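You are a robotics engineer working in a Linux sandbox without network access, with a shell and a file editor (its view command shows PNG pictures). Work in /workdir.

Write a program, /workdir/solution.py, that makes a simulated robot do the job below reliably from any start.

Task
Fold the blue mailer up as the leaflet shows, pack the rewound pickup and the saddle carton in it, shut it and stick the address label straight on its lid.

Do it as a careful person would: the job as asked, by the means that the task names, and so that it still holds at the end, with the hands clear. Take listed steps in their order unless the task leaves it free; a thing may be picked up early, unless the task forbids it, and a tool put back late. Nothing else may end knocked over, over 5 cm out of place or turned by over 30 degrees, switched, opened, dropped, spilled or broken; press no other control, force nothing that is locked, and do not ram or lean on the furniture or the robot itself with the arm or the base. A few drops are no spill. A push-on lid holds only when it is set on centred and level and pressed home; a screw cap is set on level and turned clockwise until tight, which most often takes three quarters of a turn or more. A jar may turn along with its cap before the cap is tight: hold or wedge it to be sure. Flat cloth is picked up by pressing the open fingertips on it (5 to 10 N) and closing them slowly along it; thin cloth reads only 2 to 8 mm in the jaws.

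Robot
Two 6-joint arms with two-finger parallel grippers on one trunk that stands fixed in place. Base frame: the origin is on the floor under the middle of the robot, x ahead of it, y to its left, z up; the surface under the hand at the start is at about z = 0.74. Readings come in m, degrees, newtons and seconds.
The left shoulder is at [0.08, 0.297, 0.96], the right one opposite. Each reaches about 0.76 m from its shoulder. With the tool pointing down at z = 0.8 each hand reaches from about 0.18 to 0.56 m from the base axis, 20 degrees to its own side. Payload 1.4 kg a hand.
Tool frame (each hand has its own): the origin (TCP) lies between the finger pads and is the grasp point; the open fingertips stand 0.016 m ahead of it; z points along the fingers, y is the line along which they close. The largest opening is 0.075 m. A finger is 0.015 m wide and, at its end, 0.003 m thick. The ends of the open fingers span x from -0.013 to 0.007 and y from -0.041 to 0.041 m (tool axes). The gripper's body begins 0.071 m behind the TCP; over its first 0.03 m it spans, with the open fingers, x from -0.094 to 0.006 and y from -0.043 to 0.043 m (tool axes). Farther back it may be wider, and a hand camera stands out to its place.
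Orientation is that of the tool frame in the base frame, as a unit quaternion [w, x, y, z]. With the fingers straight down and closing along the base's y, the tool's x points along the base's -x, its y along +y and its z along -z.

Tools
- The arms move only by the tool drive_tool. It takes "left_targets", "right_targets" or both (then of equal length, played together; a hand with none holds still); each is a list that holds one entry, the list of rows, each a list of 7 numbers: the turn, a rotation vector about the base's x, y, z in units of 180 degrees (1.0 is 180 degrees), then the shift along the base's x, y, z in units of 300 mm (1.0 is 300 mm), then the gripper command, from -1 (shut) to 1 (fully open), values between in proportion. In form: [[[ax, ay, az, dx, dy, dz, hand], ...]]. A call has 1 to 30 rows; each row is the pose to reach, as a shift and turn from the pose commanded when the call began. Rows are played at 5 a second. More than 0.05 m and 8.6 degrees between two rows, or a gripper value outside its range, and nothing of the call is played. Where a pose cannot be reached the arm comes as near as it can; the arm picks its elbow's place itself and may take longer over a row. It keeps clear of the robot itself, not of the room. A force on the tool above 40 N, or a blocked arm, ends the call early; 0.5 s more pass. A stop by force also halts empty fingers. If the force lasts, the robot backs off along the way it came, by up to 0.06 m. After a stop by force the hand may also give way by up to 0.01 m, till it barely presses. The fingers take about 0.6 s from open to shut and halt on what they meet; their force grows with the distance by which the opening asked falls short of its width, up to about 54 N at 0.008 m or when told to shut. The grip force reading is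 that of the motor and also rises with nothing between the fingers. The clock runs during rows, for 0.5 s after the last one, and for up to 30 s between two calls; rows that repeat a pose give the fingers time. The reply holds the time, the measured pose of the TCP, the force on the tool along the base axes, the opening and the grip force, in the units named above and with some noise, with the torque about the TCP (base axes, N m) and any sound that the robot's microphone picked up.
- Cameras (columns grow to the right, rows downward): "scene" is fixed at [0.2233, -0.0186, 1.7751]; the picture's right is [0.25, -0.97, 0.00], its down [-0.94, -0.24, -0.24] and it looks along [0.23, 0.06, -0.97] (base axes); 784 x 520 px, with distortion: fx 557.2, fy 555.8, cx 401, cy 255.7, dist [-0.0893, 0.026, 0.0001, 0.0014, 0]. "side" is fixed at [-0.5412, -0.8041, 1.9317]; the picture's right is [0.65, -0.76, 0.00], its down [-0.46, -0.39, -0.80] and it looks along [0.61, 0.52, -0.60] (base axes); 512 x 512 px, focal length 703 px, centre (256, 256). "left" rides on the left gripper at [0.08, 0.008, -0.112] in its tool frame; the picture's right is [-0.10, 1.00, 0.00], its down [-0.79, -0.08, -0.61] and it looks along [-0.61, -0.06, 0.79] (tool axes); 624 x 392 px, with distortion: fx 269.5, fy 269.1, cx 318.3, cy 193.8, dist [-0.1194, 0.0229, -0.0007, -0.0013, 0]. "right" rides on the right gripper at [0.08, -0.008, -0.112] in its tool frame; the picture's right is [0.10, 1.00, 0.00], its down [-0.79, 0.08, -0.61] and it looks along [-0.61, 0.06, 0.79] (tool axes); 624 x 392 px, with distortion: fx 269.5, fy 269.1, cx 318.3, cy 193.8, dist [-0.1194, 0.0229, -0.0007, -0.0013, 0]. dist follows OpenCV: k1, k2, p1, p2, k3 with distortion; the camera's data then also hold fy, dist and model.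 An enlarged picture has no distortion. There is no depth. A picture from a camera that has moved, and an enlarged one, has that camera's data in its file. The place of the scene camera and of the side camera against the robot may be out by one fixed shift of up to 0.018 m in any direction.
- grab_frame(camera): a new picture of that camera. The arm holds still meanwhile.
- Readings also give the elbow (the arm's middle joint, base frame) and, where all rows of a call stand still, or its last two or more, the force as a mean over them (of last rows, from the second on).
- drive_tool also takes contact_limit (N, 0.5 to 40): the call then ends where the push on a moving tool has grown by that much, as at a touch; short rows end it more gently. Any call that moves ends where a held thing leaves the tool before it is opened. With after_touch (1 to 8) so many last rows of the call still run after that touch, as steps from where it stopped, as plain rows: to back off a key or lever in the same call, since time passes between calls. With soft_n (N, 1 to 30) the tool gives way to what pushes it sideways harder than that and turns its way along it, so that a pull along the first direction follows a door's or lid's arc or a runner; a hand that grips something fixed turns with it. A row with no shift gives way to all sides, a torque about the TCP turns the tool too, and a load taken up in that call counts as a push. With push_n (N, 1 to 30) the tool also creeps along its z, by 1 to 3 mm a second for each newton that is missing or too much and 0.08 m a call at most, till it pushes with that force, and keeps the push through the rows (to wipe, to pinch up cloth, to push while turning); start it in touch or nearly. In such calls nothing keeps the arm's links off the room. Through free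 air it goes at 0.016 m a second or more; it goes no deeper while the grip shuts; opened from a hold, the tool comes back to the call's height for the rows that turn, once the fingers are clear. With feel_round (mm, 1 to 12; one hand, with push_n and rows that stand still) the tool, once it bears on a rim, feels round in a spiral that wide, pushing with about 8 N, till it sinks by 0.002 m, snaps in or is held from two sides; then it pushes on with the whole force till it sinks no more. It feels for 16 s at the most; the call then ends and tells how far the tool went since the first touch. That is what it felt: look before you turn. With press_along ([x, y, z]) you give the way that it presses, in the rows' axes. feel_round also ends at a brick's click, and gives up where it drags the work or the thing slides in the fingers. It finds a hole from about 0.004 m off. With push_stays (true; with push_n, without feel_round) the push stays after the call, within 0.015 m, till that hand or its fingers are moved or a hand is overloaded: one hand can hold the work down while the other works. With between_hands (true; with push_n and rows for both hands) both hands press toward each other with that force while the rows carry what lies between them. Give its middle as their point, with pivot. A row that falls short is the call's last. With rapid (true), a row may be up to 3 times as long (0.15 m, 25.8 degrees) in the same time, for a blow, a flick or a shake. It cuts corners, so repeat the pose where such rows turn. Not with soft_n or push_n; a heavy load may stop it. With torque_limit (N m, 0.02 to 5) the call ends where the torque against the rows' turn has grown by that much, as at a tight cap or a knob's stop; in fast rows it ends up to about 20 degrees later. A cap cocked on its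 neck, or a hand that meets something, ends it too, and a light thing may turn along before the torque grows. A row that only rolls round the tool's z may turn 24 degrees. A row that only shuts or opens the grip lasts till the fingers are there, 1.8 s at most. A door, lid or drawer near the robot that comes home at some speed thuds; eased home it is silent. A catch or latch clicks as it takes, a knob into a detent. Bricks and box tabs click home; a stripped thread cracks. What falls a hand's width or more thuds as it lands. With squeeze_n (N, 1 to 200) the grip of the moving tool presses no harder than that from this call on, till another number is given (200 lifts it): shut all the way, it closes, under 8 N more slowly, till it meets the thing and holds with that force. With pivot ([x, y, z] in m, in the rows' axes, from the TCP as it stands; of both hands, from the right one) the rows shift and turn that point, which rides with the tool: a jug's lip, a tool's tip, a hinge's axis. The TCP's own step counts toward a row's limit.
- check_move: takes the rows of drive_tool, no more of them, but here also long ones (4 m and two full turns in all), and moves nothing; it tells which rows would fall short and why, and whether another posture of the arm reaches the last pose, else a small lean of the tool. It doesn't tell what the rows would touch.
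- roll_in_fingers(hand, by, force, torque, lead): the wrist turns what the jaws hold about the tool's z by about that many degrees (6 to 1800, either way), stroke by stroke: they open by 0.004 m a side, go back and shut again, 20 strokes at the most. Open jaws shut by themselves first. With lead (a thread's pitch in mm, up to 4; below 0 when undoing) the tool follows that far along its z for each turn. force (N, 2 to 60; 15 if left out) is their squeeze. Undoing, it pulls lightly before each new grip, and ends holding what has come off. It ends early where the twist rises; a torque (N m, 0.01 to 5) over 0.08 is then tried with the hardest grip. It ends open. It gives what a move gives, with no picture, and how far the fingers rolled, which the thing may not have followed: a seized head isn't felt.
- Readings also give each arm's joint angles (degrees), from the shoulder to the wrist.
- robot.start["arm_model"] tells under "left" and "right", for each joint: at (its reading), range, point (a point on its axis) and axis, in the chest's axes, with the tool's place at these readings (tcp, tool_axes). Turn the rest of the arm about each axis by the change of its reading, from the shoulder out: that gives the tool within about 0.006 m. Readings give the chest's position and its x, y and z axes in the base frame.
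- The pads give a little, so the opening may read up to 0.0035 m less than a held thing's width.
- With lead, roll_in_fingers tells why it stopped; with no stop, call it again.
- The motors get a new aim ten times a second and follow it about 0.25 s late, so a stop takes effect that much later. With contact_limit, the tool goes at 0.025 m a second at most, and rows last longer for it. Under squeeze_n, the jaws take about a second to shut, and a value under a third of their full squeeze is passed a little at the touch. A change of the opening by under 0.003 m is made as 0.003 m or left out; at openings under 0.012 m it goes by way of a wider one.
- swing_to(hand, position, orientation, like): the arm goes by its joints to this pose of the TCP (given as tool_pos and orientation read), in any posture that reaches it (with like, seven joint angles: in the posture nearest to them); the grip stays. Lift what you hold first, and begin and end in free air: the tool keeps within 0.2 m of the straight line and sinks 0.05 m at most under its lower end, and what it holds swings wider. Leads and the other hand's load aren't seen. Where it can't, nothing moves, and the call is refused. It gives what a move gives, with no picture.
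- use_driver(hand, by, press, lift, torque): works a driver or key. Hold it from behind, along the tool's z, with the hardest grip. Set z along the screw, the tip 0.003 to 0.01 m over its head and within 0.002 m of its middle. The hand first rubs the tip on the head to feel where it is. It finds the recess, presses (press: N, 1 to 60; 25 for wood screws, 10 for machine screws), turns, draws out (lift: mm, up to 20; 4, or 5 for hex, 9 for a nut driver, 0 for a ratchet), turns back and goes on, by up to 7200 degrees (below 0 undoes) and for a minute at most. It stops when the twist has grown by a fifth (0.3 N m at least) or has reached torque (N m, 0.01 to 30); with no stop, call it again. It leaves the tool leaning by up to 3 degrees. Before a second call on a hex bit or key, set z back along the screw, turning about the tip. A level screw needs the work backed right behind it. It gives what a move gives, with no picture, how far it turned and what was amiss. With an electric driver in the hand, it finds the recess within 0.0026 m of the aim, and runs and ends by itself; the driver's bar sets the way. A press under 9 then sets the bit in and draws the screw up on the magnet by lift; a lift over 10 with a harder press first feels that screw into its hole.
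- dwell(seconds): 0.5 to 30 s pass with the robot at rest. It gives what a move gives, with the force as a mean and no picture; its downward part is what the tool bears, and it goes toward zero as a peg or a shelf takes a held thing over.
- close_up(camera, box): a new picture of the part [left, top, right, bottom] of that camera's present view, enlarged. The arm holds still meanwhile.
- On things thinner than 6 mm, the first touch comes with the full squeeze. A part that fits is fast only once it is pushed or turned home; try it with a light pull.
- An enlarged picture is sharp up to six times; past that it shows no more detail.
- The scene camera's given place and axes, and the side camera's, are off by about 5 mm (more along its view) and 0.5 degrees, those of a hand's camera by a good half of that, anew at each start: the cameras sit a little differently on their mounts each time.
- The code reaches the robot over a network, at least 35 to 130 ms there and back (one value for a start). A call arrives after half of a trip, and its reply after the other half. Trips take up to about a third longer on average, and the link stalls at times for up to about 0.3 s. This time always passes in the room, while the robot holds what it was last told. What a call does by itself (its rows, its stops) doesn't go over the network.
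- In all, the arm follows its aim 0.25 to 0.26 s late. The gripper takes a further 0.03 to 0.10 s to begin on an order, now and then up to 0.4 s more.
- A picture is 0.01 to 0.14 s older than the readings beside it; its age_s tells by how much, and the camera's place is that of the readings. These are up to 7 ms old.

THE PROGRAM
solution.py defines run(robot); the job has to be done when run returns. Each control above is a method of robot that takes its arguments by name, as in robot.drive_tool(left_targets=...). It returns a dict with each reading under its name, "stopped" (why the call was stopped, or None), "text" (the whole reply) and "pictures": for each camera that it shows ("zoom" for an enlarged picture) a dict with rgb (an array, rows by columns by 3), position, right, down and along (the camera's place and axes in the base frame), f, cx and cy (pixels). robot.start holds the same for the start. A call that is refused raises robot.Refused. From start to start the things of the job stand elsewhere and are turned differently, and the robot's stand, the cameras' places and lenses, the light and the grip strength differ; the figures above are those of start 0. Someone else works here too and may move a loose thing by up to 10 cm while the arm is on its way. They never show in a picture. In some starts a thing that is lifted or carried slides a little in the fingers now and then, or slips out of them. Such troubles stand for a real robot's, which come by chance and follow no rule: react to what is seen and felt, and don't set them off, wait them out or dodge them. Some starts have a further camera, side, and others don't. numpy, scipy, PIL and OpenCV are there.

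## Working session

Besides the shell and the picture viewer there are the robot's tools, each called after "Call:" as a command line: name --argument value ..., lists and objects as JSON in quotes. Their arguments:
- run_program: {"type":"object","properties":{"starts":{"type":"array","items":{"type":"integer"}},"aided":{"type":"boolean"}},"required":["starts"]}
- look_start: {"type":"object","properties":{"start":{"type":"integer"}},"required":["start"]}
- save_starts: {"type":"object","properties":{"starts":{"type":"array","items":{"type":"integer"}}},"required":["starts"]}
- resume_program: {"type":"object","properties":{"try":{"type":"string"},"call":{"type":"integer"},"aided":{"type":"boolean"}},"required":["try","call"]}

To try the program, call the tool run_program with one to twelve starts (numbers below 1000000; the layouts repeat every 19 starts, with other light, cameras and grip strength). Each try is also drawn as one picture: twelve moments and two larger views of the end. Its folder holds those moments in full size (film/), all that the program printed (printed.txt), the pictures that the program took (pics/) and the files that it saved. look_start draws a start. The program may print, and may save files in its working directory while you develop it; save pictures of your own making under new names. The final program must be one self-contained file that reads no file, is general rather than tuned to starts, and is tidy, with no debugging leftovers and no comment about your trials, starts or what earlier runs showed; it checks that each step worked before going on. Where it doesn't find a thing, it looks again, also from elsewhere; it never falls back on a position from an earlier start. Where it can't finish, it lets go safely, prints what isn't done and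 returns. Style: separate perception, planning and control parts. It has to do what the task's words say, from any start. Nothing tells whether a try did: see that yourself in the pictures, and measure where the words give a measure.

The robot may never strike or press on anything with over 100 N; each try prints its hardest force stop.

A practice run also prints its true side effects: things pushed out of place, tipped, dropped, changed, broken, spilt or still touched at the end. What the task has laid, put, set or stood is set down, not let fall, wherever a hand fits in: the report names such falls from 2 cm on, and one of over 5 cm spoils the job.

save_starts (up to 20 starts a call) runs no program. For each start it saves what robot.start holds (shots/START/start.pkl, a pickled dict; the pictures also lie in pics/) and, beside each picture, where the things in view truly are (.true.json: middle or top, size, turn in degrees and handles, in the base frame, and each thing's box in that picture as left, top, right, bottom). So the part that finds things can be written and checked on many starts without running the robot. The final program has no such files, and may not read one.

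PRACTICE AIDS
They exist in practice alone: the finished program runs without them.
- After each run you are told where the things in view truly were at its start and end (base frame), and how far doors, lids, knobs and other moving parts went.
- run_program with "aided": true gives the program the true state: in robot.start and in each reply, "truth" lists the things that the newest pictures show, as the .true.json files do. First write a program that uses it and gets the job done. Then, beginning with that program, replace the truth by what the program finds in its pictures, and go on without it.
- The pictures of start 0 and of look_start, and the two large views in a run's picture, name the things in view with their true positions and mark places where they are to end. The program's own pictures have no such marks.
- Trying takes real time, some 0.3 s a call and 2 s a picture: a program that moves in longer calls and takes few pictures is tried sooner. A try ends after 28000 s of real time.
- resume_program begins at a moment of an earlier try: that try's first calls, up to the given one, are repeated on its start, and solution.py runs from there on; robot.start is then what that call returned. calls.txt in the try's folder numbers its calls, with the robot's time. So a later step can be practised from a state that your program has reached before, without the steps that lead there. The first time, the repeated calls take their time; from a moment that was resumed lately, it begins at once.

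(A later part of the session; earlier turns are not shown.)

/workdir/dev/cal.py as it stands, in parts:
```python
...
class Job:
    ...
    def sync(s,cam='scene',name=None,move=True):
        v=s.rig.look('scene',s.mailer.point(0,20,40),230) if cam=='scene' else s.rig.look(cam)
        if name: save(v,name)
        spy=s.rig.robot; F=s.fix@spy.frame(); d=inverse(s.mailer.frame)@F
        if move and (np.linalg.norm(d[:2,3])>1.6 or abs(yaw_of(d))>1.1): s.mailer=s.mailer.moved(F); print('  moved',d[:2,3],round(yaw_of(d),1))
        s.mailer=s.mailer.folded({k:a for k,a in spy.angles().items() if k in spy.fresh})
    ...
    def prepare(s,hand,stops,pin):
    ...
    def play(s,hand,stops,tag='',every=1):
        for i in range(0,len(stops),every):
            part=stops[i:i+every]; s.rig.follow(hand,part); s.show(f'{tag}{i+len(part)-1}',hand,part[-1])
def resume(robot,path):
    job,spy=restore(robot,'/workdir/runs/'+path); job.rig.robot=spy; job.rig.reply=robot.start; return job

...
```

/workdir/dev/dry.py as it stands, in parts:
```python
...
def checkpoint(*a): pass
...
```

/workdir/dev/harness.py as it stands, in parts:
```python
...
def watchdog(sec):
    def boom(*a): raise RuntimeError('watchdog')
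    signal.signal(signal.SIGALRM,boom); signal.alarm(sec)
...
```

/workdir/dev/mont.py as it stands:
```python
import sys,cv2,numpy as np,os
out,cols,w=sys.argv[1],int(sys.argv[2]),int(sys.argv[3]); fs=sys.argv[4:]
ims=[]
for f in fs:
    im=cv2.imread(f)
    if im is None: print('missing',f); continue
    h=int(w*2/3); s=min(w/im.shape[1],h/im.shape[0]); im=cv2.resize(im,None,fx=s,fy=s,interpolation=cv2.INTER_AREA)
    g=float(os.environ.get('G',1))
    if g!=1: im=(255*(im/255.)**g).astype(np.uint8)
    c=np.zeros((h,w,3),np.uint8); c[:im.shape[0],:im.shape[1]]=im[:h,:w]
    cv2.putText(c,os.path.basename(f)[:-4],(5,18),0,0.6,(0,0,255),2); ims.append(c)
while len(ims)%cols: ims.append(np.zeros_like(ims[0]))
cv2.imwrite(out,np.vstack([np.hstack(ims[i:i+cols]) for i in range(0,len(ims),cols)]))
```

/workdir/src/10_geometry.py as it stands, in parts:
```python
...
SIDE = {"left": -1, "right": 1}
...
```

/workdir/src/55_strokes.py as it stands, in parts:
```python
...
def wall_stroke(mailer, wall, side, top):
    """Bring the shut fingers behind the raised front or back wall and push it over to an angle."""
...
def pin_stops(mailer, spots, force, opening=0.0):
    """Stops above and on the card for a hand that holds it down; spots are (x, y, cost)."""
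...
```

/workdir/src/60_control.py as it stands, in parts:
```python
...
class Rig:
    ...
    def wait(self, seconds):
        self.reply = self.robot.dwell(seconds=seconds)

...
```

```bash
cd /workdir && cat src/55_strokes.py src/60_control.py dev/harness.py dev/cal.py dev/e15.py dev/mk.sh dev/out.sh
```

```text
# ======================================================================================
# Planning: the strokes that fold the card
# ======================================================================================

def all_attitudes():
    """The hand's axes for every lean up to 72 degrees and every roll."""
    leans = [np.eye(3)] + [turn((cos(way), sin(way), 0), 12 * ring) for ring in range(1, 7)
                           for way in np.arange(0, 360, 360 / (8, 12, 18, 24, 36, 36)[ring - 1])]
    return np.array([lean @ turn(Z, roll) @ DOWN for lean in leans for roll in np.arange(0, 360, 22.5)])


ATTITUDES = all_attitudes()
LEANS = np.degrees(np.arccos(-ATTITUDES[:, 2, 2]))
LIFT_OPENING = 44.0


def tip_poses(mailer, point, *normals):
    """Poses of the shut fingers whose tip rests, at a point, on planes with these normals."""
    axes = mailer.frame[:3, :3] @ ATTITUDES
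    return pose(point + sum((np.abs(normal @ axes) @ (6.5, 3, 0))[:, None] * normal for normal in normals), axes)


def grip_axes(panel, slope, slant, sign):
    """Axes, in the flat blank's frame, of a hand that meets a panel's free edge.

    The fingers close across a plane that rises from the crease at the slope, and slant within that plane."""
    back = turn(Z, slant) @ PANELS[panel].outward
    return turn(PANELS[panel].axis, slope) @ np.c_[np.cross(back, sign * Z), sign * Z, -back]


def grip_pose(mailer, panel, tip, slant, sign):
    """The fingers on both faces of a panel, their tips at a point of the flat blank."""
    return mailer.panel_frames()[panel] @ pose((*tip, CARD / 2), grip_axes(panel, 0, slant, sign))


def push_stop(mailer, panel, point, force=0.0, gap=0.0, touch=(), **more):
    """The shut fingers on a panel's outer face, at a point of the flat blank."""
    frame = mailer.panel_frames()[panel]
    poses = tip_poses(mailer, apply(frame, (*point, -gap)), -frame[:3, 2])
    return Stop(poses, mailer, force=force * frame[:3, 2], touch=(panel, *touch), **{"cost": LEANS ** 2 / 4000} | more)


def bent(mailer, shares, slope):
    """The mailer with a chain of creases bent further, each by its share, until the last panel has a slope."""
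    more = max(slope - sum(mailer.angles[name] for name in shares), 0)
    return mailer.folded({name: mailer.angles[name] + share * more for name, share in shares.items()})


def pad_stop(mailer, panel, shares, point, lean, slant, sign, below=0.0, beyond=0.0, press=0.0, lift=0.0,
             opening=LIFT_OPENING, speed=30):
    """The end of the outer finger's pad at a point of a panel's underside, or below it or farther in."""
    frame = mailer.panel_frames()[panel]
    along = -frame[:3, :3] @ PANELS[panel].outward
    axes = mailer.frame[:3, :3] @ grip_axes(panel, 90 - lean, slant, sign)
    at = apply(frame, (*point, 0)) + beyond * along - below * Z
    at[2] = max(at[2], TABLE + 3 * sin(lean) + 6 * abs(sin(slant)))
    return Stop(pose(at + sign * axes[:, 1] * opening / 2, axes), mailer, opening, press * along + lift * frame[:3, 2],
                ("table", *shares), speed=speed)


def pry_stroke(mailer, panel, edge, shares, slope, slant, sign):
    """Press a finger's pad against a cut edge that lies on the table and draw it up by friction."""
    def stop(state, **more):
        return pad_stop(state, panel, shares, edge, 3.5, slant, sign, **more)

    stops = [stop(mailer, below=-22, beyond=-6, speed=50), stop(mailer, below=9, beyond=-6, lift=-3.5),
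             stop(mailer, below=9, beyond=3, press=6, lift=-3.5)]
    stops += [stop(bent(mailer, shares, part * slope), beyond=3, press=6, lift=1.5, speed=40) for part in (0.25, 0.5, 0.75, 1)]
    raised = stops[-1].mailer
    stops.append(stop(raised, beyond=-10, speed=60))
    stops[-1].mailer = mailer.sprung_back({name: raised.angles[name] for name in shares})
    return stops


def scoop_stroke(mailer, panel, edge, tip, shares, slope, slant, sign):
    """Bring a finger under the edge of a panel that stands a little off the table, slide in and grip it."""
    def stop(state, lean, slanted, point=edge, **more):
        return pad_stop(state, panel, shares, point, lean, slanted * slant, sign, **more)

    stops = [stop(mailer, 12, 0.3, below=-20, beyond=-9, speed=50), stop(mailer, 12, 0.3, below=9, beyond=-9, lift=-1.5),
             stop(mailer, 12, 0.3, below=9, beyond=2, press=4.5, lift=-1.5)]
    for part in (0.4, 0.55, 0.7, 0.85, 1):
        stops.append(stop(bent(mailer, shares, part * slope), 12 + (78 - slope) * (part - 0.25) / 0.75, part,
                          below=4, beyond=4 * part + 2, press=5 - 3 * part, lift=1))
    state = stops[-1].mailer
    stops.append(stop(state, 90 - slope, 1, tip, opening=16))
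    stops[-1].ignore = (panel,)
    return stops + [Stop(grip_pose(state, panel, tip, slant, sign), state, 0, touch=("table", *shares), ignore=(panel,), speed=25)]


def raise_stroke(mailer, wall, side, top, slope, slant, sign):
    """Scoop up an ear, turn its wall up by it, and let go again."""
    s, w, ear = SIDE[side], 1 if wall == "back" else -1, f"{side} {wall} ear"
    tip, slant = (s * 97, w * 78), slant * s * w
    stops = scoop_stroke(mailer, ear, (s * 127.5, w * 76), tip, {ear: 1}, slope, slant, sign)
    bends = np.arange(0, 51, 10)

    def stop(angle, bends, opening=0.0, back=0.0):
        poses = [grip_pose(mailer.folded({wall: angle, ear: bend}), ear, tip, slant, sign) @ pose(-back * Z) for bend in bends]
        return Stop(poses, mailer.folded({wall: angle}), opening, touch=("table", wall), ignore=(ear,), cost=bends ** 2 / 2500, speed=45)

    stops += [stop(angle, bends) for angle in np.linspace(mailer.angles[wall], top, 7)[1:]]
    peak = len(stops)
    rested = mailer.sprung_back({wall: top}, held=True).sprung_back({ear: slope})
    rest = rested.angles[wall]
    stops += [stop(angle, bends) for angle in np.linspace(top, rest, 4)[1:]]
    stops += [stop(rest, bends[2:4], 20, back) for back in (0, 25, 50)]
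    stops[-1].mailer = rested
    return stops, peak


def wall_stroke(mailer, wall, side, top):
    """Bring the shut fingers behind the raised front or back wall and push it over to an angle."""
    s, w = SIDE[side], 1 if wall == "back" else -1
    ear, first = f"{side} {wall} ear", mailer.angles[wall]
    stops = []

    def add(angle, x, force, gap=0.0, speed=45):
        state = mailer.folded({wall: angle})
        stop = push_stop(state, wall, (s * x, w * (HALF_DEPTH + radius(angle))), force, gap, touch=("table", "lid", f"{side} wing"), ignore=(ear,), speed=speed)
        rise = np.degrees(np.arcsin(-stop.poses[:, :3, 2] @ state.panel_frames()[wall][:3, 2]))
        outward = -stop.poses[:, :3, 2] @ mailer.direction(s, 0)
        stop.cost += np.where((rise > 25) | (rise > -15) & (outward < 0.55), np.inf, np.maximum(rise + 15, 0) ** 2 / 600)
        stops.append(stop)

    def place(angle):
        return np.interp(angle, (60, 100), (71, 40))

    def radius(angle):
        return np.interp(angle, (40, 80), (40, 48))

    for x, gap, angle in ((142, 8, first), (105, 8, first), (74, 9 - max(45 - first, 0) / 2, max(first, 45))):
        add(angle, x, 0, gap)
    for angle in (*np.arange(angle + 8, top - 5, 14), top):
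        add(angle, place(angle), mailer.torque(wall, angle) / radius(angle) + 1.5 * (angle == FULL_FOLD))
    peak = len(stops)
    rest = mailer.sprung_back({wall: top}, held=True).angles[wall]
    for angle in np.linspace(top, rest, 4)[1:]:
        add(angle, place(angle), 0, speed=70)
    for x in (place(rest), 142):
        add(rest, x, 0, gap=14, speed=70)
    return stops, peak


def pin_stops(mailer, spots, force, opening=0.0):
    """Stops above and on the card for a hand that holds it down; spots are (x, y, cost)."""
    level = np.abs(ATTITUDES[:, 2, 1]) < 0.02 if opening else LEANS < 50
    cost = np.concatenate([LEANS[level] ** 2 / 1200 + extra for _, _, extra in spots])
    poses = np.concatenate([tip_poses(mailer, mailer.point(x, y, CARD), Z)[level] for x, y, _ in spots])
    flat = [name for name in PANELS if abs(mailer.panel_frames()[name][2, 2]) > 0.995]
    return Stop(poses, mailer, opening, -force * Z, ("table", *flat), cost=cost, speed=30)


def plan_pin(arm, room, stop, states, others):
    """Choose a pinning pose that is clear of the other arm and of the mailer in all its states."""
    order = np.argsort(stop.cost)
    best = np.inf
    for first in range(0, len(order), 400):
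        chosen = order[first:first + 400]
        if stop.cost[chosen[0]] > best:
            break
        cost = rate(arm, room, stop, chosen, others)
        for state in states:
            chosen, cost = chosen[np.isfinite(cost)], cost[np.isfinite(cost)]
            later = Stop(stop.poses, state, stop.opening, touch=stop.touch, cost=stop.cost)
            cost = np.maximum(cost, rate(arm, room, later, chosen, None))
        if cost.min(initial=np.inf) < best:
            best, stop.pose = cost.min(), stop.poses[chosen[cost.argmin()]]
    return best


# ======================================================================================
# Control
# ======================================================================================

class Rig:
    """Drives the arms along true fingertip poses and takes calibrated pictures."""

    def __init__(self, robot):
        self.robot = robot
        self.reply = start = robot.start
        self.arms = {hand: Arm(hand, start["arm_model"][hand], start["chest position"]) for hand in HANDS}
        self.calibration = Calibration(self.arms)
        self.lenses = {name: View(picture) for name, picture in start["pictures"].items()}
        self.mounts = {hand: inverse(self.read_tip(hand)) @ self.lenses[hand].given for hand in HANDS}
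        self.command = {hand: self.read_tip(hand) for hand in HANDS}
        self.grip = dict.fromkeys(HANDS, FULL_OPENING)
        self.sounds = []

    def read_tip(self, hand):
        w, x, y, z = self.reply[f"{hand}_orientation"]
        axes = Rotation.from_quat([x, y, z, w]).as_matrix()
        return pose(1000 * np.array(self.reply[f"{hand}_tool_pos"]), axes) @ TIP_IN_TOOL

    def motor(self, hand):
        return np.radians(np.array(self.reply[f"{hand}_joint angles"])[REAL_JOINTS])

    def tip(self, hand):
        """Where the fingertips truly are."""
        arm = self.arms[hand]
        return arm.forward(arm.true_joints(arm.solve(self.read_tip(hand))[0]))

    def opening(self, hand):
        return 1000 * self.reply[f"{hand}_opening"]

    def force(self, hand):
        return np.array(self.reply[f"{hand}_wrist_force"])

    def balls(self, hand):
        return self.arms[hand].balls(self.arms[hand].solve(self.tip(hand))[0][None], self.opening(hand))

    def commanded(self, hand, stop):
        """The pose to command so that the fingertips truly come to a stop's pose and press with its force."""
        arm = self.arms[hand]
        q, slack = arm.solve(stop.pose)
        if slack < -12:
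            raise Trouble(f"a pose is out of the {hand} arm's reach")
        return arm.forward(arm.motor_joints(q) + (arm.lead(q, stop.force) if stop.force.any() else 0))

    def follow(self, hand, stops, hold=1, **options):
        """Move a hand through stops; gives False if the robot cut the move short."""
        poses = np.array([self.command[hand]] + [self.commanded(hand, stop) for stop in stops])
        grips = np.array([self.grip[hand]] + [stop.opening for stop in stops])
        steps = np.array([stop.speed for stop in stops]) / 5
        clock = np.r_[0, np.cumsum(1e-6 + np.max([
            np.linalg.norm(np.diff(poses[:, :3, 3], axis=0), axis=1) / np.minimum(steps, 42),
            np.linalg.norm(turn_between(poses[:-1], poses[1:]), axis=1) / np.minimum(steps * 0.6, 7.5),
            np.abs(np.diff(grips)) / (2 * steps)], 0))]
        times = np.linspace(0, clock[-1], int(np.ceil(clock[-1])) + 1)[1:]
        places = np.interp(np.r_[times, [clock[-1]] * hold], clock, np.arange(len(poses)))
        legs = np.minimum(places.astype(int), len(poses) - 2)
        grips = np.interp(places, np.arange(len(poses)), grips)
        poses = np.array([blend(poses[leg], poses[leg + 1], place - leg) for leg, place in zip(legs, places)])
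        for first in range(0, len(poses), 30):
            part, grip = poses[first:first + 30], grips[first:first + 30]
            start, tools = self.command[hand] @ inverse(TIP_IN_TOOL), part @ inverse(TIP_IN_TOOL)
            rows = np.c_[turn_between(start, tools) / 180, (tools - start)[:, :3, 3] / 300, 2 * grip / FULL_OPENING - 1]
            self.reply = self.robot.drive_tool(**{f"{hand}_targets": [rows.tolist()]}, **options)
            self.command[hand], self.grip[hand] = part[-1], grip[-1]
            if self.reply["stopped"] or "out of reach" in self.reply["text"]:
                self.command[hand] = self.read_tip(hand)
                return False
        return True

    def wait(self, seconds):
        self.reply = self.robot.dwell(seconds=seconds)

    def look(self, camera, around=None, radius=None):
        """A picture, enlarged to a ball round a point if one is given."""
        if around is None:
            self.reply = self.reply | self.robot.grab_frame(camera=camera)
            return self.placed(View(self.reply["pictures"][camera]), camera)
        lens = self.lenses[camera]
        frame = self.camera_frame(camera)
        half = radius * lens.focal[0] / np.linalg.norm(around - frame[:3, 3]) * lens.size / lens.size[1]
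        half = np.clip(half, lens.size / 12, lens.size / 2 - 1)
        middle = np.clip(lens.project(around, frame), half, lens.size - half)
        self.reply = self.reply | self.robot.close_up(camera=camera, box=[int(v) for v in (*middle - half, *middle + half)])
        return self.placed(View(self.reply["pictures"]["zoom"]), camera)

    def camera_frame(self, camera):
        mount = small_motion(self.calibration.mounts.get(camera, np.zeros(6)))
        return (self.tip(camera) @ self.mounts[camera] if camera in HANDS else self.lenses[camera].given) @ mount

    def placed(self, view, camera):
        if camera in HANDS:
            arm = self.arms[camera]
            view.hand, view.mount = camera, self.mounts[camera]
            view.motor = arm.solve(self.read_tip(camera))[0]
            view.sag = arm.sag(view.motor)
        view.frame = self.camera_frame(camera)
        return view


# ---------------- dev harness
import signal, pickle, os, time, json
np.set_printoptions(precision=1, suppress=True, linewidth=200)
def watchdog(sec):
    def boom(*a): raise RuntimeError('watchdog')
    signal.signal(signal.SIGALRM,boom); signal.alarm(sec)
SHORT={n:''.join(w[0] for w in n.split()) if ' ' in n else n for n in CREASES}
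def truth_name(n):
    return n.replace('blue mailer ','').replace('wall top','top').replace(' wall','').replace('lid wing','wing').replace(' flap','')
class Spy:
    def __init__(s,robot):
        s.robot=robot; s.start=robot.start; s.n=0; s.truth={}; s.fresh=set(); s.take(robot.start); s.Refused=getattr(robot,'Refused',Exception); s.hist=[]
    def take(s,r):
        if 'truth' in r:
            s.fresh=set()
            for t in r['truth']: s.truth[truth_name(t['name'])]=t; s.fresh.add(truth_name(t['name']))
    def __getattr__(s,k):
        f=getattr(s.robot,k)
        def call(**kw):
            r=f(**kw); s.n+=1; s.take(r)
            if k!='check_move':
                extra=[l for l in r['text'].split('\n') if not l.startswith(('time','left_','right_','chest','left joints','right joints','taken')) and 'f, cx' not in l]
                if r['stopped'] or extra: print(f'  !![{s.n}]',r['stopped'],[e[:170] for e in extra])
            return r
        return call
    def frame(s):
        t=s.truth['blue mailer']; return flat_pose(t['centre'][0]*1000,t['centre'][1]*1000,t['yaw'],TABLE)
    def angles(s): return {k:t['now'] for k,t in s.truth.items() if 'now' in t and k in CREASES}
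def rep(rig,M,tag=''):
    s=rig.robot; I=inverse(M); o=f'[{s.n}] {tag:9s}'
    for h in HANDS:
        t=rig.tip(h)
        if t[2,3]<880: o+=f' {h[0]}{np.round((I@t)[:3,3]).astype(int)}e{I[:3,:3]@(t-rig.aim(h))[:3,3]}F{I[:3,:3]@rig.force(h)}'.replace('  ',' ')
    if 'blue mailer' in s.truth:
        m=s.truth['blue mailer']; o+=f' M{np.round(apply(I,np.array(m["centre"])*1000)).astype(int)}y{wrap(m["yaw"]-yaw_of(M)):.0f}t{m["tilt"]}'
    print(o,' '.join(f'{SHORT[k]}{"=" if k in s.fresh else "~"}{a:.0f}' for k,a in s.angles().items() if abs(a)>0.9))
def save(view,name): cv2.imwrite(name+'.jpg',view.rgb[:,:,::-1])
def checkpoint(obj,rig,name):
    spy=rig.robot; rig.robot=None; rig.reply={k:v for k,v in rig.reply.items() if k!='pictures'}
    sg=rig.calibration.sightings; rig.calibration.sightings=[]
    with open(f'ck_{name}.pkl','wb') as f: Pk(f).dump((obj,spy.n,spy.truth))
    rig.robot=spy; rig.calibration.sightings=sg; print(f'CHECKPOINT {name} call {spy.n}')
class Pk(pickle.Pickler):
    def persistent_id(s,o):
        if isinstance(o,type) and globals().get(o.__name__) is o and o.__module__ not in ('builtins',) and not o.__module__.startswith(('scipy','numpy')): return o.__name__
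    def reducer_override(s,o):
        c=type(o)
        if globals().get(c.__name__) is c and not c.__module__.startswith(('scipy','numpy','builtins')):
            import copyreg; return copyreg._reconstructor,(c,object,None),o.__dict__
        return NotImplemented
class Un(pickle.Unpickler):
    def persistent_load(s,n): return globals()[n]
def restore(robot,path):
    obj,n,truth=Un(open(path,'rb')).load(); spy=Spy(robot); spy.n=n; spy.truth=truth|spy.truth; return obj,spy
def tool(M,p,lean,cam):
    z=-unit(lean); x=np.asarray(cam,float); x=unit(x-z*(x@z))
    return M@pose(p,np.c_[x,np.cross(z,x),z])
CALIBRATION_POSES = [(0, 0, 0, 0, 170), (25, 30, 80, -30, 110), (-20, -30, 70, 30, 120), (30, -25, -20, 0, 100),
                     (-15, 30, -70, 20, 120), (20, 0, -100, -20, 130), (-25, 0, 20, 40, 90), (35, 10, 110, 0, 90)]
OTHER={'left':'right','right':'left'}
class Job:
    def __init__(s,robot):
        s.rig=Rig(Spy(robot)); s.room=Room(); s.mailer=Mailer(pose((300,0,TABLE))); s.pinned={}
    def go(s,hand,goal,opening):
        rig=s.rig; t=time.time()
        route=plan_route(rig.arms[hand],s.room,s.mailer,(rig.tip(hand),rig.opening(hand)),(goal,opening),rig.balls(OTHER[hand]))
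        if time.time()-t>1.5: print('route',round(time.time()-t,1))
        return rig.follow(hand,route)
    def park(s,hand,opening=0): s.go(hand,natural_pose(s.rig.arms[hand],(300,-SIDE[hand]*430,1000)),opening)
    def calibrate(s):
        rig=s.rig; cal=rig.calibration
        for h in HANDS: s.park(h,75)
        v=rig.look('scene'); blank,edges=read_blank(v,(330,0),240,np.arange(-150,-29,3))
        v=rig.look('scene',apply(blank,(0,60,0)),260); blank,edges=read_blank(v,blank[:2,3],9,[yaw_of(blank)]); cal.sightings.append((v,edges))
        s.mailer=Mailer(blank); s.scene0=rig.look('scene')
        for h in HANDS:
            arm=rig.arms[h]
            for pitch,side,roll,x,z in CALIBRATION_POSES:
                for k in np.arange(1,0,-0.1):
                    p=apply(blank,(x,30,z+40*(1-k))); p[0]=max(p[0],300+40*(1-k))
                    T=natural_pose(arm,p,k*pitch,k*side*SIDE[h],k*roll*SIDE[h]); q,slack=arm.solve(T); c=arm.balls(q[None],75)
                    if slack>4 and s.room.slack(c,s.mailer)[0]>8 and (c[0,:,2]-BALL_RADII).min()>TABLE+60: break
                else: print('skip'); continue
                s.go(h,T,75); v=rig.look(h)
                cal.fingertips[h]+=[(v,*f) for f in open_fingertips(v)]
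                got=read_blank(v,blank[:2,3],45,yaw_of(blank)+np.arange(-8,9,2))
                if got is None: print('none'); continue
                cal.sightings.append((v,got[1]))
            s.park(h)
        t=time.time(); blank=cal.solve(blank); s.mailer=Mailer(blank); s.fix=blank@inverse(rig.robot.frame())
        print('cal',[round(float(np.std(edge_errors(v,e,blank,cal.camera_frame(v)))),1) for v,e in cal.sightings])
        for h in HANDS:
            print(h,np.degrees(rig.arms[h].zero_error),cal.mounts[h]); cal.fingertips[h]=[]
        print(cal.mounts['scene'],blank[:2,3],yaw_of(blank),'truth',(inverse(blank)@rig.robot.frame())[:2,3],yaw_of(inverse(blank)@rig.robot.frame()))
    def truth_blocks(s):
        T=s.rig.robot.truth
        for n in ('rewound pickup','saddle carton'):
            t=T[n]; s.room.blocks[n]=Block(s.fix@flat_pose(*np.array(t['centre'][:2])*1000,t['yaw'],748),np.array(t['size'])*1000)
        t=T['address label']; s.room.blocks['feeder']=Block(s.fix@flat_pose(*np.array(t['centre'][:2])*1000,t['yaw'],777.5)@pose((0,30.7,0)),(120,142,75))
    def sync(s,cam='scene',name=None,move=True):
        v=s.rig.look('scene',s.mailer.point(0,20,40),230) if cam=='scene' else s.rig.look(cam)
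        if name: save(v,name)
        spy=s.rig.robot; F=s.fix@spy.frame(); d=inverse(s.mailer.frame)@F
        if move and (np.linalg.norm(d[:2,3])>1.6 or abs(yaw_of(d))>1.1): s.mailer=s.mailer.moved(F); print('  moved',d[:2,3],round(yaw_of(d),1))
        s.mailer=s.mailer.folded({k:a for k,a in spy.angles().items() if k in spy.fresh})
    def show(s,tag,hand,stop=None):
        rig=s.rig; spy=rig.robot; I=inverse(s.mailer.frame); T=I@rig.tip(hand); m=I@s.fix@spy.frame()
        e=I[:3,:3]@(rig.tip(hand)-stop.pose)[:3,3] if stop else ''
        print(f'[{spy.n}] {tag:8s}{hand[0]}{np.round(T[:3,3]).astype(int)} e{e} F{I[:3,:3]@rig.force(hand)} M{np.round(m[:2,3]).astype(int)}y{yaw_of(m):.0f}t{spy.truth["blue mailer"]["tilt"]}'.replace('  ',' ').replace('[ ','['),
              ' '.join(f'{SHORT[k]}={a:.0f}' for k,a in spy.angles().items() if k in spy.fresh and abs(a-s.mailer.angles[k])>1.5))
    def attitude(s,stops):
        I=inverse(s.mailer.frame); f=lambda v: f'{np.degrees(np.arctan2(v[1],v[0])):.0f}'
        o=[f'{np.degrees(np.arccos(-T[2,2])):.0f}@{f(-T[:3,2])}c{f(T[:3,0])}' for T in (I@x.pose for x in stops)]
        return ' '.join(x if i==0 or x!=o[i-1] else '.' for i,x in enumerate(o))
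    def unpin(s,hand):
        if hand in s.pinned:
            p=s.pinned.pop(hand); s.rig.follow(hand,[Stop(p.pose,s.mailer,p.opening,speed=40),Stop(pose(15*Z)@p.pose,s.mailer,p.opening)])
    def prepare(s,hand,stops,pin):
        rig=s.rig; arm=rig.arms[hand]; o=OTHER[hand]; t=time.time(); s.unpin(hand)
        c=plan_stroke(arm,s.room,stops)
        if not np.isfinite(c): why(arm,s.room,stops); raise Trouble('no stroke')
        swept=arm.balls(arm.solve(np.array([x.pose for x in stops]))[0],np.array([x.opening for x in stops]))
        pc=plan_pin(rig.arms[o],s.room,pin,[x.mailer for x in stops[2::2]],swept[::2]); assert np.isfinite(pc),'no pin'
        print(f'plan {time.time()-t:.1f}s cost {c:.1f}',s.attitude(stops),f'| pin {pc:.1f}',apply(inverse(s.mailer.frame),pin.pose[:3,3]),s.attitude([pin]))
        old=s.pinned.get(o)
        if old is None or np.abs(old.pose-pin.pose).max()>0.01:
            s.unpin(o)
            if gaps(rig.balls(hand),rig.arms[o].balls(rig.arms[o].solve(pin.pose)[0][None],pin.opening))[0]<25: s.park(hand)
            s.go(o,pose(15*Z)@pin.pose,pin.opening); rig.follow(o,[Stop(pin.pose,s.mailer,pin.opening,-Z,speed=30),pin]); s.pinned[o]=pin; s.show('pin',o,pin)
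        s.go(hand,stops[0].pose,stops[0].opening)
    def best(s,hand,options):
        arm=s.rig.arms[hand]; got=[(plan_stroke(arm,s.room,st[0])+c,k,st) for k,c,st in options]
        print('options',' '.join(f'{k}:{c:.1f}' for c,k,_ in got if np.isfinite(c))); return min(got,key=lambda g:g[0])[2]
    def zoom(s,h,name,r=35): save(s.rig.look(h,s.rig.tip(h)[:3,3],r),name)
    def play(s,hand,stops,tag='',every=1):
        for i in range(0,len(stops),every):
            part=stops[i:i+every]; s.rig.follow(hand,part); s.show(f'{tag}{i+len(part)-1}',hand,part[-1])
def resume(robot,path):
    job,spy=restore(robot,'/workdir/runs/'+path); job.rig.robot=spy; job.rig.reply=robot.start; return job

def why(arm,room,stops,others=None):
    for i,st in enumerate(stops):
        ok=np.flatnonzero(np.isfinite(st.cost)); q,js=arm.solve(st.poses[ok]); g=js>4; o=f'stop {i}: n {len(ok)} joints ok {g.sum()} (best {js.max(initial=-99):.0f})'
        if g.any():
            b=arm.balls(q[g],st.opening); sl=room.slack(b,st.mailer,st.touch,st.ignore,others); k=sl.argmax(); o+=f' room ok {(sl>-3).sum()} (best {sl.max():.1f})'
            if sl.max()<0:
                c=b[k]; parts={n:st.mailer.distances(c,[n])-BALL_RADII-(CLEAR_IN_TOUCH if n in st.touch else CLEAR) for n in PANELS if n not in st.ignore}
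                parts|={n:B.distances(c)-BALL_RADII-CLEAR for n,B in (room.blocks|{'platform':PLATFORM}).items() if n not in st.ignore}
                parts['table']=c[:,2]-BALL_RADII-TABLE-(CLEAR_IN_TOUCH if 'table' in st.touch else CLEAR)
                o+=' '+' '.join(f'{n}:{v.min():.0f}(back {BALL_BACK[v.argmin()]:.0f})' for n,v in parts.items() if v.min()<0)
            if (sl>-3).any(): continue
        print(o)
    for n in range(1,len(stops)+1):
        if not np.isfinite(plan_stroke(arm,room,stops[:n],others)): print('dies at',n-1); break
    I=inverse(stops[0].mailer.frame); f=lambda v: f'{np.degrees(np.arctan2(v[1],v[0])):.0f}'
    for k in (max(n-2,0),n-1):
        st=stops[k]; c=rate(arm,room,st,np.arange(len(st.cost)),others); o=np.argsort(c)[:8]
        print(k,np.isfinite(c).sum(),[f'{np.degrees(np.arccos(-T[2,2])):.0f}@{f(-T[:3,2])}c{f(T[:3,0])}:{x:.1f}' for T,x in zip(I@st.poses[o],c[o])])
def run(robot):
    watchdog(900)
    j=resume(robot,'017_start10/ck_cal.pkl'); rig=j.rig; spy=rig.robot
    j.sync(); h='left'; s=SIDE[h]; ear=f'{h} back ear'
    pin=pin_stops(j.mailer,[(-s*x,y,abs(x-10)/30+abs(y)/30) for x in (10,35,50) for y in (-15,0)],18)
    st=j.best(h,[((al,sg),abs(al)/10,(pry_stroke(j.mailer,ear,(s*127.5,76),{ear:1},30,al,sg),)) for al in (0,20,-20) for sg in (1,-1)])[0]
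    j.prepare(h,st,pin); j.sync(h); rig.follow(h,st[1:3]); j.zoom(h,'a'); j.play(h,st[3:-1],'pry',4); j.zoom(h,'b'); j.play(h,st[-1:]); j.sync(h)
    st,peak=j.best(h,[((top,sl,al,sg),(80-top)/5+abs(sl-42)/10,raise_stroke(j.mailer,'back',h,top,sl,al,sg)) for top in (65,80) for sl in (42,50) for al in (15,22,30) for sg in (1,-1)])
    j.prepare(h,st,pin); j.sync(h); rig.follow(h,st[1:3]); j.zoom(h,'c'); j.play(h,st[3:10],'scoop'); j.zoom(h,'d'); j.play(h,st[10:peak],'turn',2); j.sync(h,'e',move=False); rig.wait(10); j.play(h,st[peak:],'out',3); j.sync(h,'f')
    checkpoint(j,j.rig,'raised')
    pin=pin_stops(j.mailer,[(-s*x,y,abs(x-95)/20+abs(y+10)/30) for x in (100,115,135,155,175) for y in (-35,-10)],22)
    st,peak=wall_stroke(j.mailer,'back',h,141)
    j.prepare(h,st,pin); j.sync(h,'g'); j.play(h,st[1:peak],'wall'); j.sync(h,'h',move=False); j.rig.wait(15); j.play(h,st[peak:],'out',2); j.sync('scene','i')
    checkpoint(j,j.rig,'back')
#!/bin/bash
cd /workdir; cat src/*.py dev/harness.py "$@" > solution.py; python3 -m py_compile solution.py; date +%T
#!/bin/bash
cd /workdir; n=$(ls -d runs/* | tail -1 | cut -c1-8); for d in ${n}_*; do echo "== $d"; cut -c1-${1:-250} $d/printed.txt | tail -${2:-70}; done; date +%T
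```

Call:
resume_program --try "017_start10" --call 31 --aided true

```text
start 10: the program ran to its end; ended at 164 s after 51 calls; force stops 0; side effects: ret box right side is still touched; picture: runs/025_start10/film.png
truly, at the start (base frame, m): blue mailer middle [0.341, -0.142, 0.741], turned -83.0 degrees; rewound pickup middle [0.349, 0.169, 0.748], turned 118.0 degrees; blue mailer inside top [0.345, -0.142, 0.743], turned -83.0 degrees; saddle carton middle [0.472, 0.221, 0.748], turned 7.0 degrees; address label middle [0.416, -0.404, 0.815], turned -108.0 degrees; blue mailer right wall top middle [0.358, -0.286, 0.741], turned to -0.0 degrees (shut 90.0, open 0.0); blue mailer right inner wall middle [0.362, -0.317, 0.741], turned to -0.0 degrees (shut 90.0, open 0.0); blue mailer right outer wall middle [0.355, -0.254, 0.741], turned to -0.0 degrees (shut 90.0, open 0.0); blue mailer right back ear middle [0.432, -0.234, 0.741], turned to 0.0 degrees (shut 90.0, open 0.0); blue mailer right front ear middle [0.275, -0.253, 0.741], turned to -0.0 degrees (shut 90.0, open 0.0); label feeder middle [0.457, -0.417, 0.777], turned -108.0 degrees; blue mailer left inner wall middle [0.32, 0.033, 0.741], turned to -0.0 degrees (shut 90.0, open 0.0); blue mailer left wall top middle [0.324, 0.002, 0.741], turned to -0.0 degrees (shut 90.0, open 0.0); blue mailer right lid wing middle [0.511, -0.216, 0.741], turned to 0.0 degrees (shut 90.0, open 0.0); blue mailer back wall middle [0.421, -0.133, 0.741], turned to -0.0 degrees (shut 90.0, open 0.0); blue mailer front wall middle [0.262, -0.152, 0.741], turned to 0.0 degrees (shut 90.0, open 0.0)
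truly, at the end (base frame, m): blue mailer middle [0.353, -0.147, 0.742], turned -89.0 degrees; rewound pickup middle [0.349, 0.169, 0.748], turned 118.0 degrees; blue mailer inside top [0.357, -0.147, 0.743], turned -89.0 degrees; saddle carton middle [0.472, 0.221, 0.748], turned 7.0 degrees; address label middle [0.416, -0.404, 0.815], turned -108.0 degrees; blue mailer right outer wall middle [0.355, -0.26, 0.741], turned to 0.1 degrees (shut 90.0, open 0.0); blue mailer right wall top middle [0.355, -0.292, 0.742], turned to 1.1 degrees (shut 90.0, open 0.0); blue mailer right front ear middle [0.276, -0.251, 0.742], turned to 1.4 degrees (shut 90.0, open 0.0); blue mailer right inner wall middle [0.356, -0.324, 0.742], turned to -0.0 degrees (shut 90.0, open 0.0); blue mailer left back ear middle [0.417, -0.055, 0.773], turned to 59.1 degrees (shut 90.0, open 0.0); blue mailer left inner wall middle [0.351, 0.029, 0.742], turned to 0.0 degrees (shut 90.0, open 0.0); blue mailer left wall top middle [0.351, -0.003, 0.742], turned to 0.0 degrees (shut 90.0, open 0.0); blue mailer right back ear middle [0.43, -0.249, 0.756], turned to 0.9 degrees (shut 90.0, open 0.0); blue mailer left outer wall middle [0.352, -0.035, 0.742], turned to 0.1 degrees (shut 90.0, open 0.0); blue mailer left lid wing middle [0.487, -0.06, 0.813], turned to 48.7 degrees (shut 90.0, open 0.0); blue mailer front wall middle [0.273, -0.149, 0.742], turned to 0.0 degrees (shut 90.0, open 0.0)
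truly, parts that move: blue mailer right wall top turns from 90 (shut) to 0 (open) degrees: -0 at the start, -0 to 1.1 on the way, 1.1 at the end; blue mailer right inner wall turns from 90 (shut) to 0 (open) degrees: -0 at the start, -0 to -0 on the way, -0 at the end; blue mailer right outer wall turns from 90 (shut) to 0 (open) degrees: -0 at the start, -0 to 5.2 on the way, 0.1 at the end; blue mailer right back ear turns from 90 (shut) to 0 (open) degrees: 0 at the start, 0 to 1.7 on the way, 0.9 at the end; blue mailer right front ear turns from 90 (shut) to 0 (open) degrees: -0 at the start, -0 to 5 on the way, 1.4 at the end; blue mailer left inner wall turns from 90 (shut) to 0 (open) degrees: -0 at the start, -0 to -0 on the way, 0 at the end; blue mailer left wall top turns from 90 (shut) to 0 (open) degrees: -0 at the start, -0 to -0 on the way, 0 at the end; blue mailer right lid wing turns from 90 (shut) to 0 (open) degrees: 0 at the start, 0 to 0 on the way, 0 at the end
5c-106 57@-138c-106 55@-154c-106 58@-169c-106 57@-176c-104 65@178c-106 . . | pin 0.0 [10.  -0.   2.6] 0@-180c-158
[47] scoop0 l[-101  77  13] e[0.4 1.1 -3.2] F[-1.8 2.9 -0.4] M[0 0]y0t0 lbe=8
[48] scoop1 l[-102  77  18] e[-1.6 0.8 -5.2] F[-0.8 3. -1.4] M[0 0]y0t0 lbe=11
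[49] scoop2 l[-100  76  25] e[-0.8 0.4 -4. ] F[-0.3 2.9 0.2] M[0 0]y0t0 lbe=21
[50] scoop3 l[-98 77 33] e[0.1 0.5 -2.3] F[1.3 5.2 -2.2] M[0 0]y0t0 lbe=29
[51] scoop4 l[-95 76 40] e[1.7 0.5 -0.8] F[0.2 0.9 1.3] M[0 0]y0t0 lbe=39
[52] scoop5 l[-93 77 15] e[-5. -0.8 -2.3] F[-3.2 -4.1 2.7] M[0 0]y0t0 lbe=34
[53] scoop6 l[-94 79 15] e[-0.9 0.6 2. ] F[-0.6 -2.6 1.1] M[0 0]y0t0 lbe=42
[55] turn1  l[-96 71 20] e[-1.1 -1.7 0.8] F[-0.3 4.1 0.1] M[0 0]y0t0 back=20 lbe=29
[56] turn3  l[-97 63 27] e[-2.2 -2.4 0.8] F[-0.1 2.7 1.7] M[0 0]y0t0 back=42 lbe=30
[57] turn5  l[-94 48 32] e[-3. -3.4 1.6] F[-6.7 -3.2 7.1] M[1 0]y0t0 back=64 lbe=49
[60] out2  l[-96 66 25] e[-1.4 -2.  1.5] F[-1.9 -3.1 0.8] M[1 1]y-1t0 back=34 lbe=30
[61] out5  l[-140  72  39] e[1.  0.7 -3.2] F[1.1 0.4 -2.2] M[1 1]y-1t0 back=32 lbe=27
CHECKPOINT raised call 62
plan 0.5s cost 1.6 60@150c-116 . 72@160c-111 . 60@150c-116 48@150c-115 36@150c-114 . . . . . 48@150c-115 . . | pin 2.2 [100.  -10.    6.6] 36@-30c159
[65] pin   r[102 -14  3] e[1.9 -4.2 -4. ] F[-1.2 -0.3 21.8] M[1 1]y-1t0 
[68] wall0  l[-107  95  10] e[-1.7 1.  0.2] F[-0.6 -1.8 0.9] M[1 1]y-1t0 
[69] wall1  l[-76 89 17] e[-2.  1.1 -6.1] F[0.1 3.9 -0.7] M[1 1]y-1t0 
[70] wall2  l[-74 82 29] e[-3. -1.1 -1.1] F[-1. -0.6 0. ] M[1 1]y-1t5 ro=5 rbe=2 rfe=4
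[71] wall3  l[-76 78 36] e[-10.8  1.3 -3.8] F[-3.5 1.8 -1. ] M[2 3]y-2t5 ro=5 rfe=5 back=37 lbe=40 lw=6
[72] wall4  l[-72 74 44] e[-17.  6.7 -3.3] F[-8.4 0.5 1.2] M[5 8]y-4t5 ro=5 rfe=4 back=41 lbe=67 lw=32
[73] wall5  l[-63 56 49] e[-19.4  1.2 -1.2] F[-5.  6.1 1.6] M[5 9]y-4t5 ro=4 rfe=4 back=41 lbe=99 lw=76
[74] wall6  l[-61 53 48] e[-21.3 10.8 -0.6] F[-5.7 7.  3.9] M[5 9]y-5t4 ro=4 rfe=4 back=43 lbe=101 lw=77
[75] wall7  l[-61 50 46] e[-21.1 19.9  0.7] F[-7.  8.8 5.6] M[5 9]y-5t3 ro=4 rfe=3 back=44 lbe=102 lw=78
[76] wall8  l[-64 49 33] e[-23.9 31.9 -2.7] F[-7.5 9.9 7.4] M[5 9]y-5t0 back=41 lbe=100 lw=84
[79] out1  l[-58 59 48] e[-17.5  8.  -2. ] F[-5.3 0.5 0.5] M[7 11]y-6t5 ro=5 rfe=4 lbe=103 lw=79
[80] out3  l[-61 82 42] e[-4.8 -0.8 -1.6] F[-3.1 -4.3 1.2] M[7 11]y-6t4 ro=4 rfe=3 back=32 lw=56
[81] out4  l[-140  83  41] e[1.9 -0.1 -2.4] F[1.4 2.9 -0.9] M[6 11]y-6t0 lbe=59 lw=49
  moved [ 6.4 11.3] -6.0
CHECKPOINT back call 82
```

```bash
cd /workdir && dev/out.sh 220 50 | head -24; cd runs/025_start10 && G=0.7 python3 ../../dev/mont.py /tmp/m.png 3 520 a.jpg b.jpg c.jpg d.jpg e.jpg f.jpg g.jpg h.jpg i.jpg
```

```text
== runs/025_start10
options (0, -1):0.9 (20, -1):3.0
plan 0.1s cost 0.9 4@180c-90 . . . . . . . | pin 0.0 [10.  -0.   2.6] 0@-180c-135
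[34] pin   r[11 -1 1] e[0.6 -0.8 -1.9] F[2. -1.9 17.1] M[0 0]y0t0 
[39] pry3  l[-98 76 12] e[-0.9  0.1 -11.8] F[-4.2 0.5 -1.4] M[0 0]y0t0 lbe=14
[41] 0    l[-107  74  28] e[1.1 -2.3 -2.3] F[-1.3 -1.1 -0.8] M[0 0]y0t0 lbe=4
options (65, 42, 15, -1):3.8 (65, 42, 22, -1):4.1 (65, 50, 15, -1):4.6 (65, 50, 22, -1):4.9
plan 0.1s cost 0.8 13@159c-91 . . 20@162c-92 28@162c-94 35@161c-96 42@161c-98 50@160c-101 . . 58@169c-103 57@176c-103 57@-177c-104 58@-170c-106 55@-155c-106 57@-138c-106 55@-154c-106 58@-169c-106 57@-176c-104 65@178c-106
[47] scoop0 l[-101  77  13] e[0.4 1.1 -3.2] F[-1.8 2.9 -0.4] M[0 0]y0t0 lbe=8
[48] scoop1 l[-102  77  18] e[-1.6 0.8 -5.2] F[-0.8 3. -1.4] M[0 0]y0t0 lbe=11
[49] scoop2 l[-100  76  25] e[-0.8 0.4 -4. ] F[-0.3 2.9 0.2] M[0 0]y0t0 lbe=21
[50] scoop3 l[-98 77 33] e[0.1 0.5 -2.3] F[1.3 5.2 -2.2] M[0 0]y0t0 lbe=29
[51] scoop4 l[-95 76 40] e[1.7 0.5 -0.8] F[0.2 0.9 1.3] M[0 0]y0t0 lbe=39
[52] scoop5 l[-93 77 15] e[-5. -0.8 -2.3] F[-3.2 -4.1 2.7] M[0 0]y0t0 lbe=34
[53] scoop6 l[-94 79 15] e[-0.9 0.6 2. ] F[-0.6 -2.6 1.1] M[0 0]y0t0 lbe=42
[55] turn1  l[-96 71 20] e[-1.1 -1.7 0.8] F[-0.3 4.1 0.1] M[0 0]y0t0 back=20 lbe=29
[56] turn3  l[-97 63 27] e[-2.2 -2.4 0.8] F[-0.1 2.7 1.7] M[0 0]y0t0 back=42 lbe=30
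[57] turn5  l[-94 48 32] e[-3. -3.4 1.6] F[-6.7 -3.2 7.1] M[1 0]y0t0 back=64 lbe=49
[60] out2  l[-96 66 25] e[-1.4 -2.  1.5] F[-1.9 -3.1 0.8] M[1 1]y-1t0 back=34 lbe=30
[61] out5  l[-140  72  39] e[1.  0.7 -3.2] F[1.1 0.4 -2.2] M[1 1]y-1t0 back=32 lbe=27
CHECKPOINT raised call 62
plan 0.5s cost 1.6 60@150c-116 . 72@160c-111 . 60@150c-116 48@150c-115 36@150c-114 . . . . . 48@150c-115 . . | pin 2.2 [100.  -10.    6.6] 36@-30c159
[65] pin   r[102 -14  3] e[1.9 -4.2 -4. ] F[-1.2 -0.3 21.8] M[1 1]y-1t0 
[68] wall0  l[-107  95  10] e[-1.7 1.  0.2] F[-0.6 -1.8 0.9] M[1 1]y-1t0 
```

View /tmp/m.png

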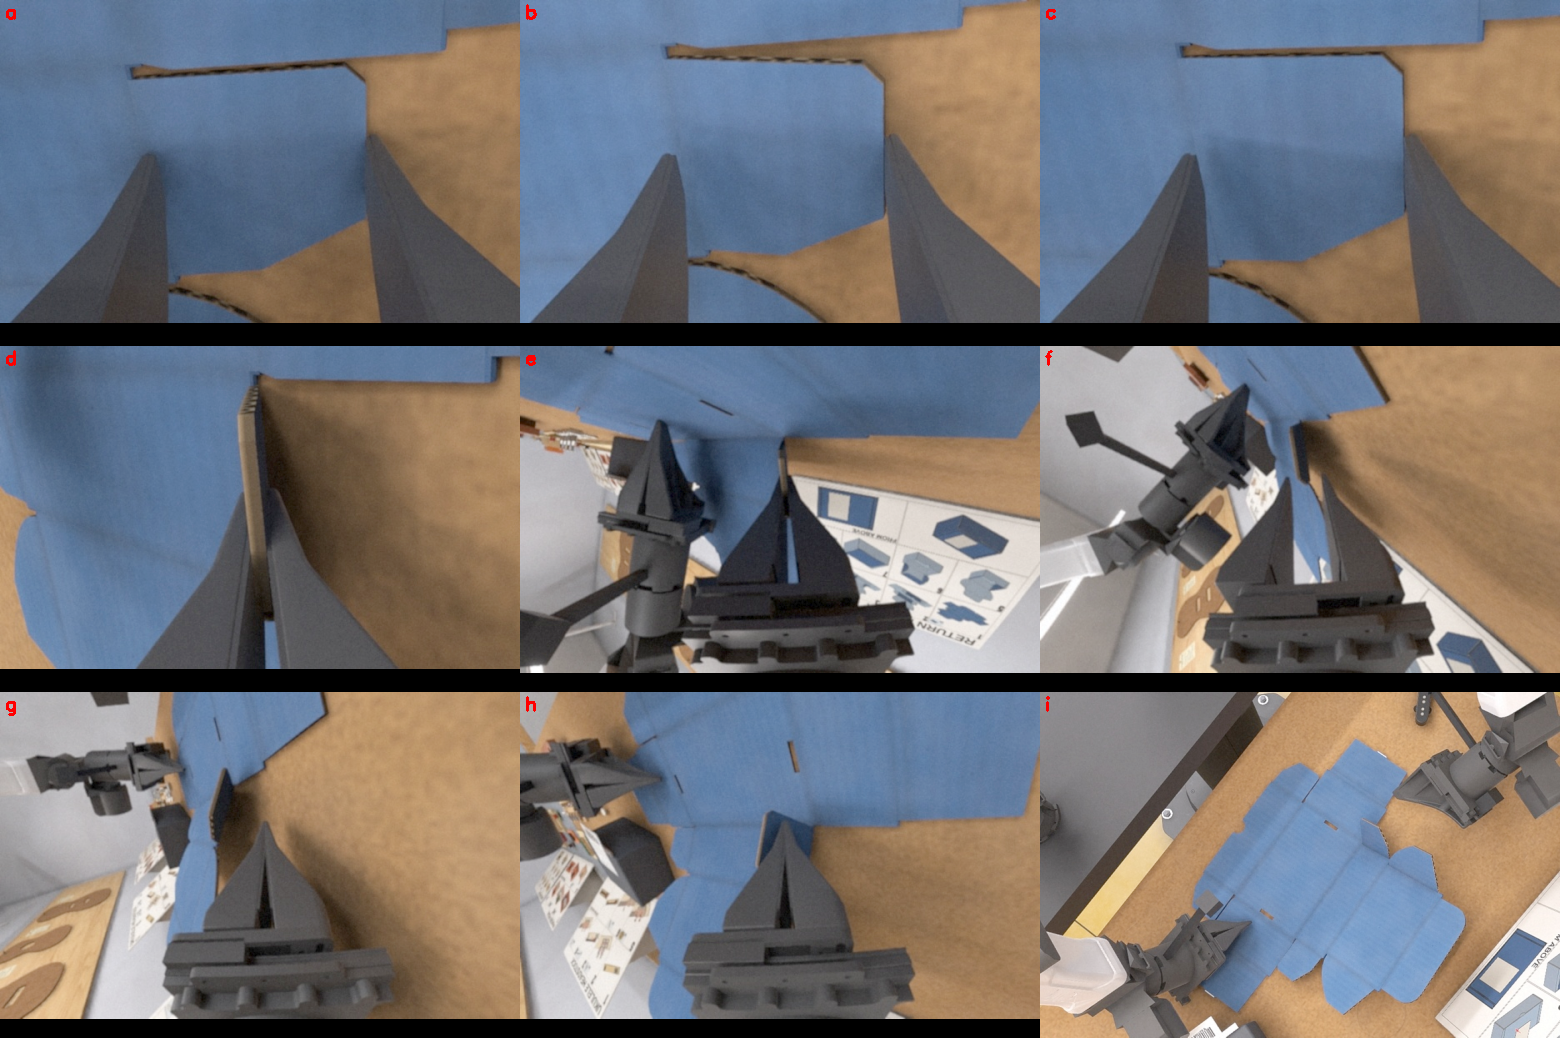

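```bash
cd /workdir && cat dev/dry.py dev/fake.py && cat > dev/e17.py <<'EOF'
def run(robot):
    watchdog(900)
    j=resume(robot,'025_start10/ck_raised.pkl'); rig=j.rig; spy=rig.robot
    j.sync(); h='left'; s=SIDE[h]
    pin=pin_stops(j.mailer,[(-s*x,y,abs(x)/30+abs(y+5)/30) for x in (0,20,40) for y in (-25,-5)],18)
    st,peak=wall_stroke(j.mailer,'back',h,105)
    j.prepare(h,st,pin); j.sync(h,'a'); j.play(h,st[1:peak],'wall'); j.sync(h,'b',move=False); j.rig.wait(10); j.play(h,st[peak:],'out',2); j.sync('scene','c')
    checkpoint(j,j.rig,'half')
    pin=pin_stops(j.mailer,[(-s*x,y,abs(x-110)/20+abs(y)/30) for x in (100,115,130) for y in (-20,0)],24)
    st,peak=wall_stroke(j.mailer,'back',h,141)
    j.prepare(h,st,pin); j.sync(h,'d'); j.play(h,st[1:peak],'wall'); j.sync(h,'e',move=False); j.rig.wait(15); j.play(h,st[peak:],'out',2); j.sync('scene','f')
    checkpoint(j,j.rig,'back')
EOF
dev/mk.sh dev/cal.py dev/e17.py && timeout 300 python3 dev/dry.py | grep -v '^\[' | cut -c1-250
```

```text
import sys
exec(open('/workdir/solution.py').read()); exec(open('/workdir/dev/fake.py').read())
os.makedirs('/tmp/dry',exist_ok=True); os.chdir('/tmp/dry')
_resume=resume
def resume(robot,path):
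    job,spy=restore(robot,'/workdir/runs/'+path); job.rig.robot=spy
    robot.r=robot.r|{k:v for k,v in job.rig.reply.items() if k not in('truth','text')}; spy.truth=Un(open('/workdir/runs/'+path,'rb')).load()[2]; return job
def _sync(s,cam='scene',name=None,move=True): pass
Job.zoom=lambda *a,**k:None; Job.sync=_sync; Job.show=lambda *a,**k: None
def _play(s,hand,stops,tag='',every=1,**k): s.rig.follow(hand,stops); s.mailer=stops[-1].mailer
Job.play=_play
Rig.tip=lambda s,h: s.want[h] if h in getattr(s,'want',{}) else s.read_tip(h)
_follow=Rig.follow
def follow(s,hand,stops,*a,**k):
    r=_follow(s,hand,stops,*a,**k); s.want=getattr(s,'want',{})|{hand:stops[-1].pose}; return r
Rig.follow=follow
def checkpoint(*a): pass
f=Fake(int(sys.argv[1]) if len(sys.argv)>1 else 10); run(f); print('sim s',f.rows/5)
class Fake:
    """Perfect tracking, no physics, no pictures."""
    def __init__(s,n):
        import glob
        s.start=pickle.load(open(f'/workdir/shots/{n}/start.pkl','rb')); t={}
        for f in glob.glob(f'/workdir/shots/{n}/pics/*.true.json'):
            d=json.load(open(f))
            for x in (d if isinstance(d,list) else d.get('things',d)): t[x['name']]=x
        s.start['truth']=list(t.values()); s.r={k:v for k,v in s.start.items() if k not in('pictures','truth')}; s.r['text']='time'; s.rows=0
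    def drive_tool(s,**kw):
        for h in HANDS:
            if h+'_targets' in kw:
                rows=np.array(kw[h+'_targets'][0]); s.rows+=len(rows); r=rows[-1]; w,x,y,z=s.r[h+'_orientation']
                q=(Rotation.from_rotvec(r[:3]*np.pi)*Rotation.from_quat([x,y,z,w])).as_quat()
                s.r=s.r|{h+'_orientation':[q[3],*q[:3]],h+'_tool_pos':np.array(s.r[h+'_tool_pos'])+r[3:6]*.3,h+'_opening':(r[6]+1)*.0375}
        return s.r
    def dwell(s,seconds): s.rows+=5*seconds; return s.r
def fake_job(n):
    j=Job(Fake(n)); j.mailer=Mailer(j.rig.robot.frame()); j.fix=np.eye(4); j.truth_blocks()
    for h in HANDS: j.park(h)
    return j
21:16:46
plan 0.1s cost 2.3 60@150c-116 . 72@160c-111 . 60@150c-116 . . . . . 72@150c-118 60@150c-116 . | pin 0.5 [ 0.  -5.   3.8] 24@-90c-0
plan 0.4s cost 1.0 48@150c-79 . . . . . . . . . . . . . . | pin 2.1 [115.   -0.    6.6] 36@-30c159
sim s 65.6
```

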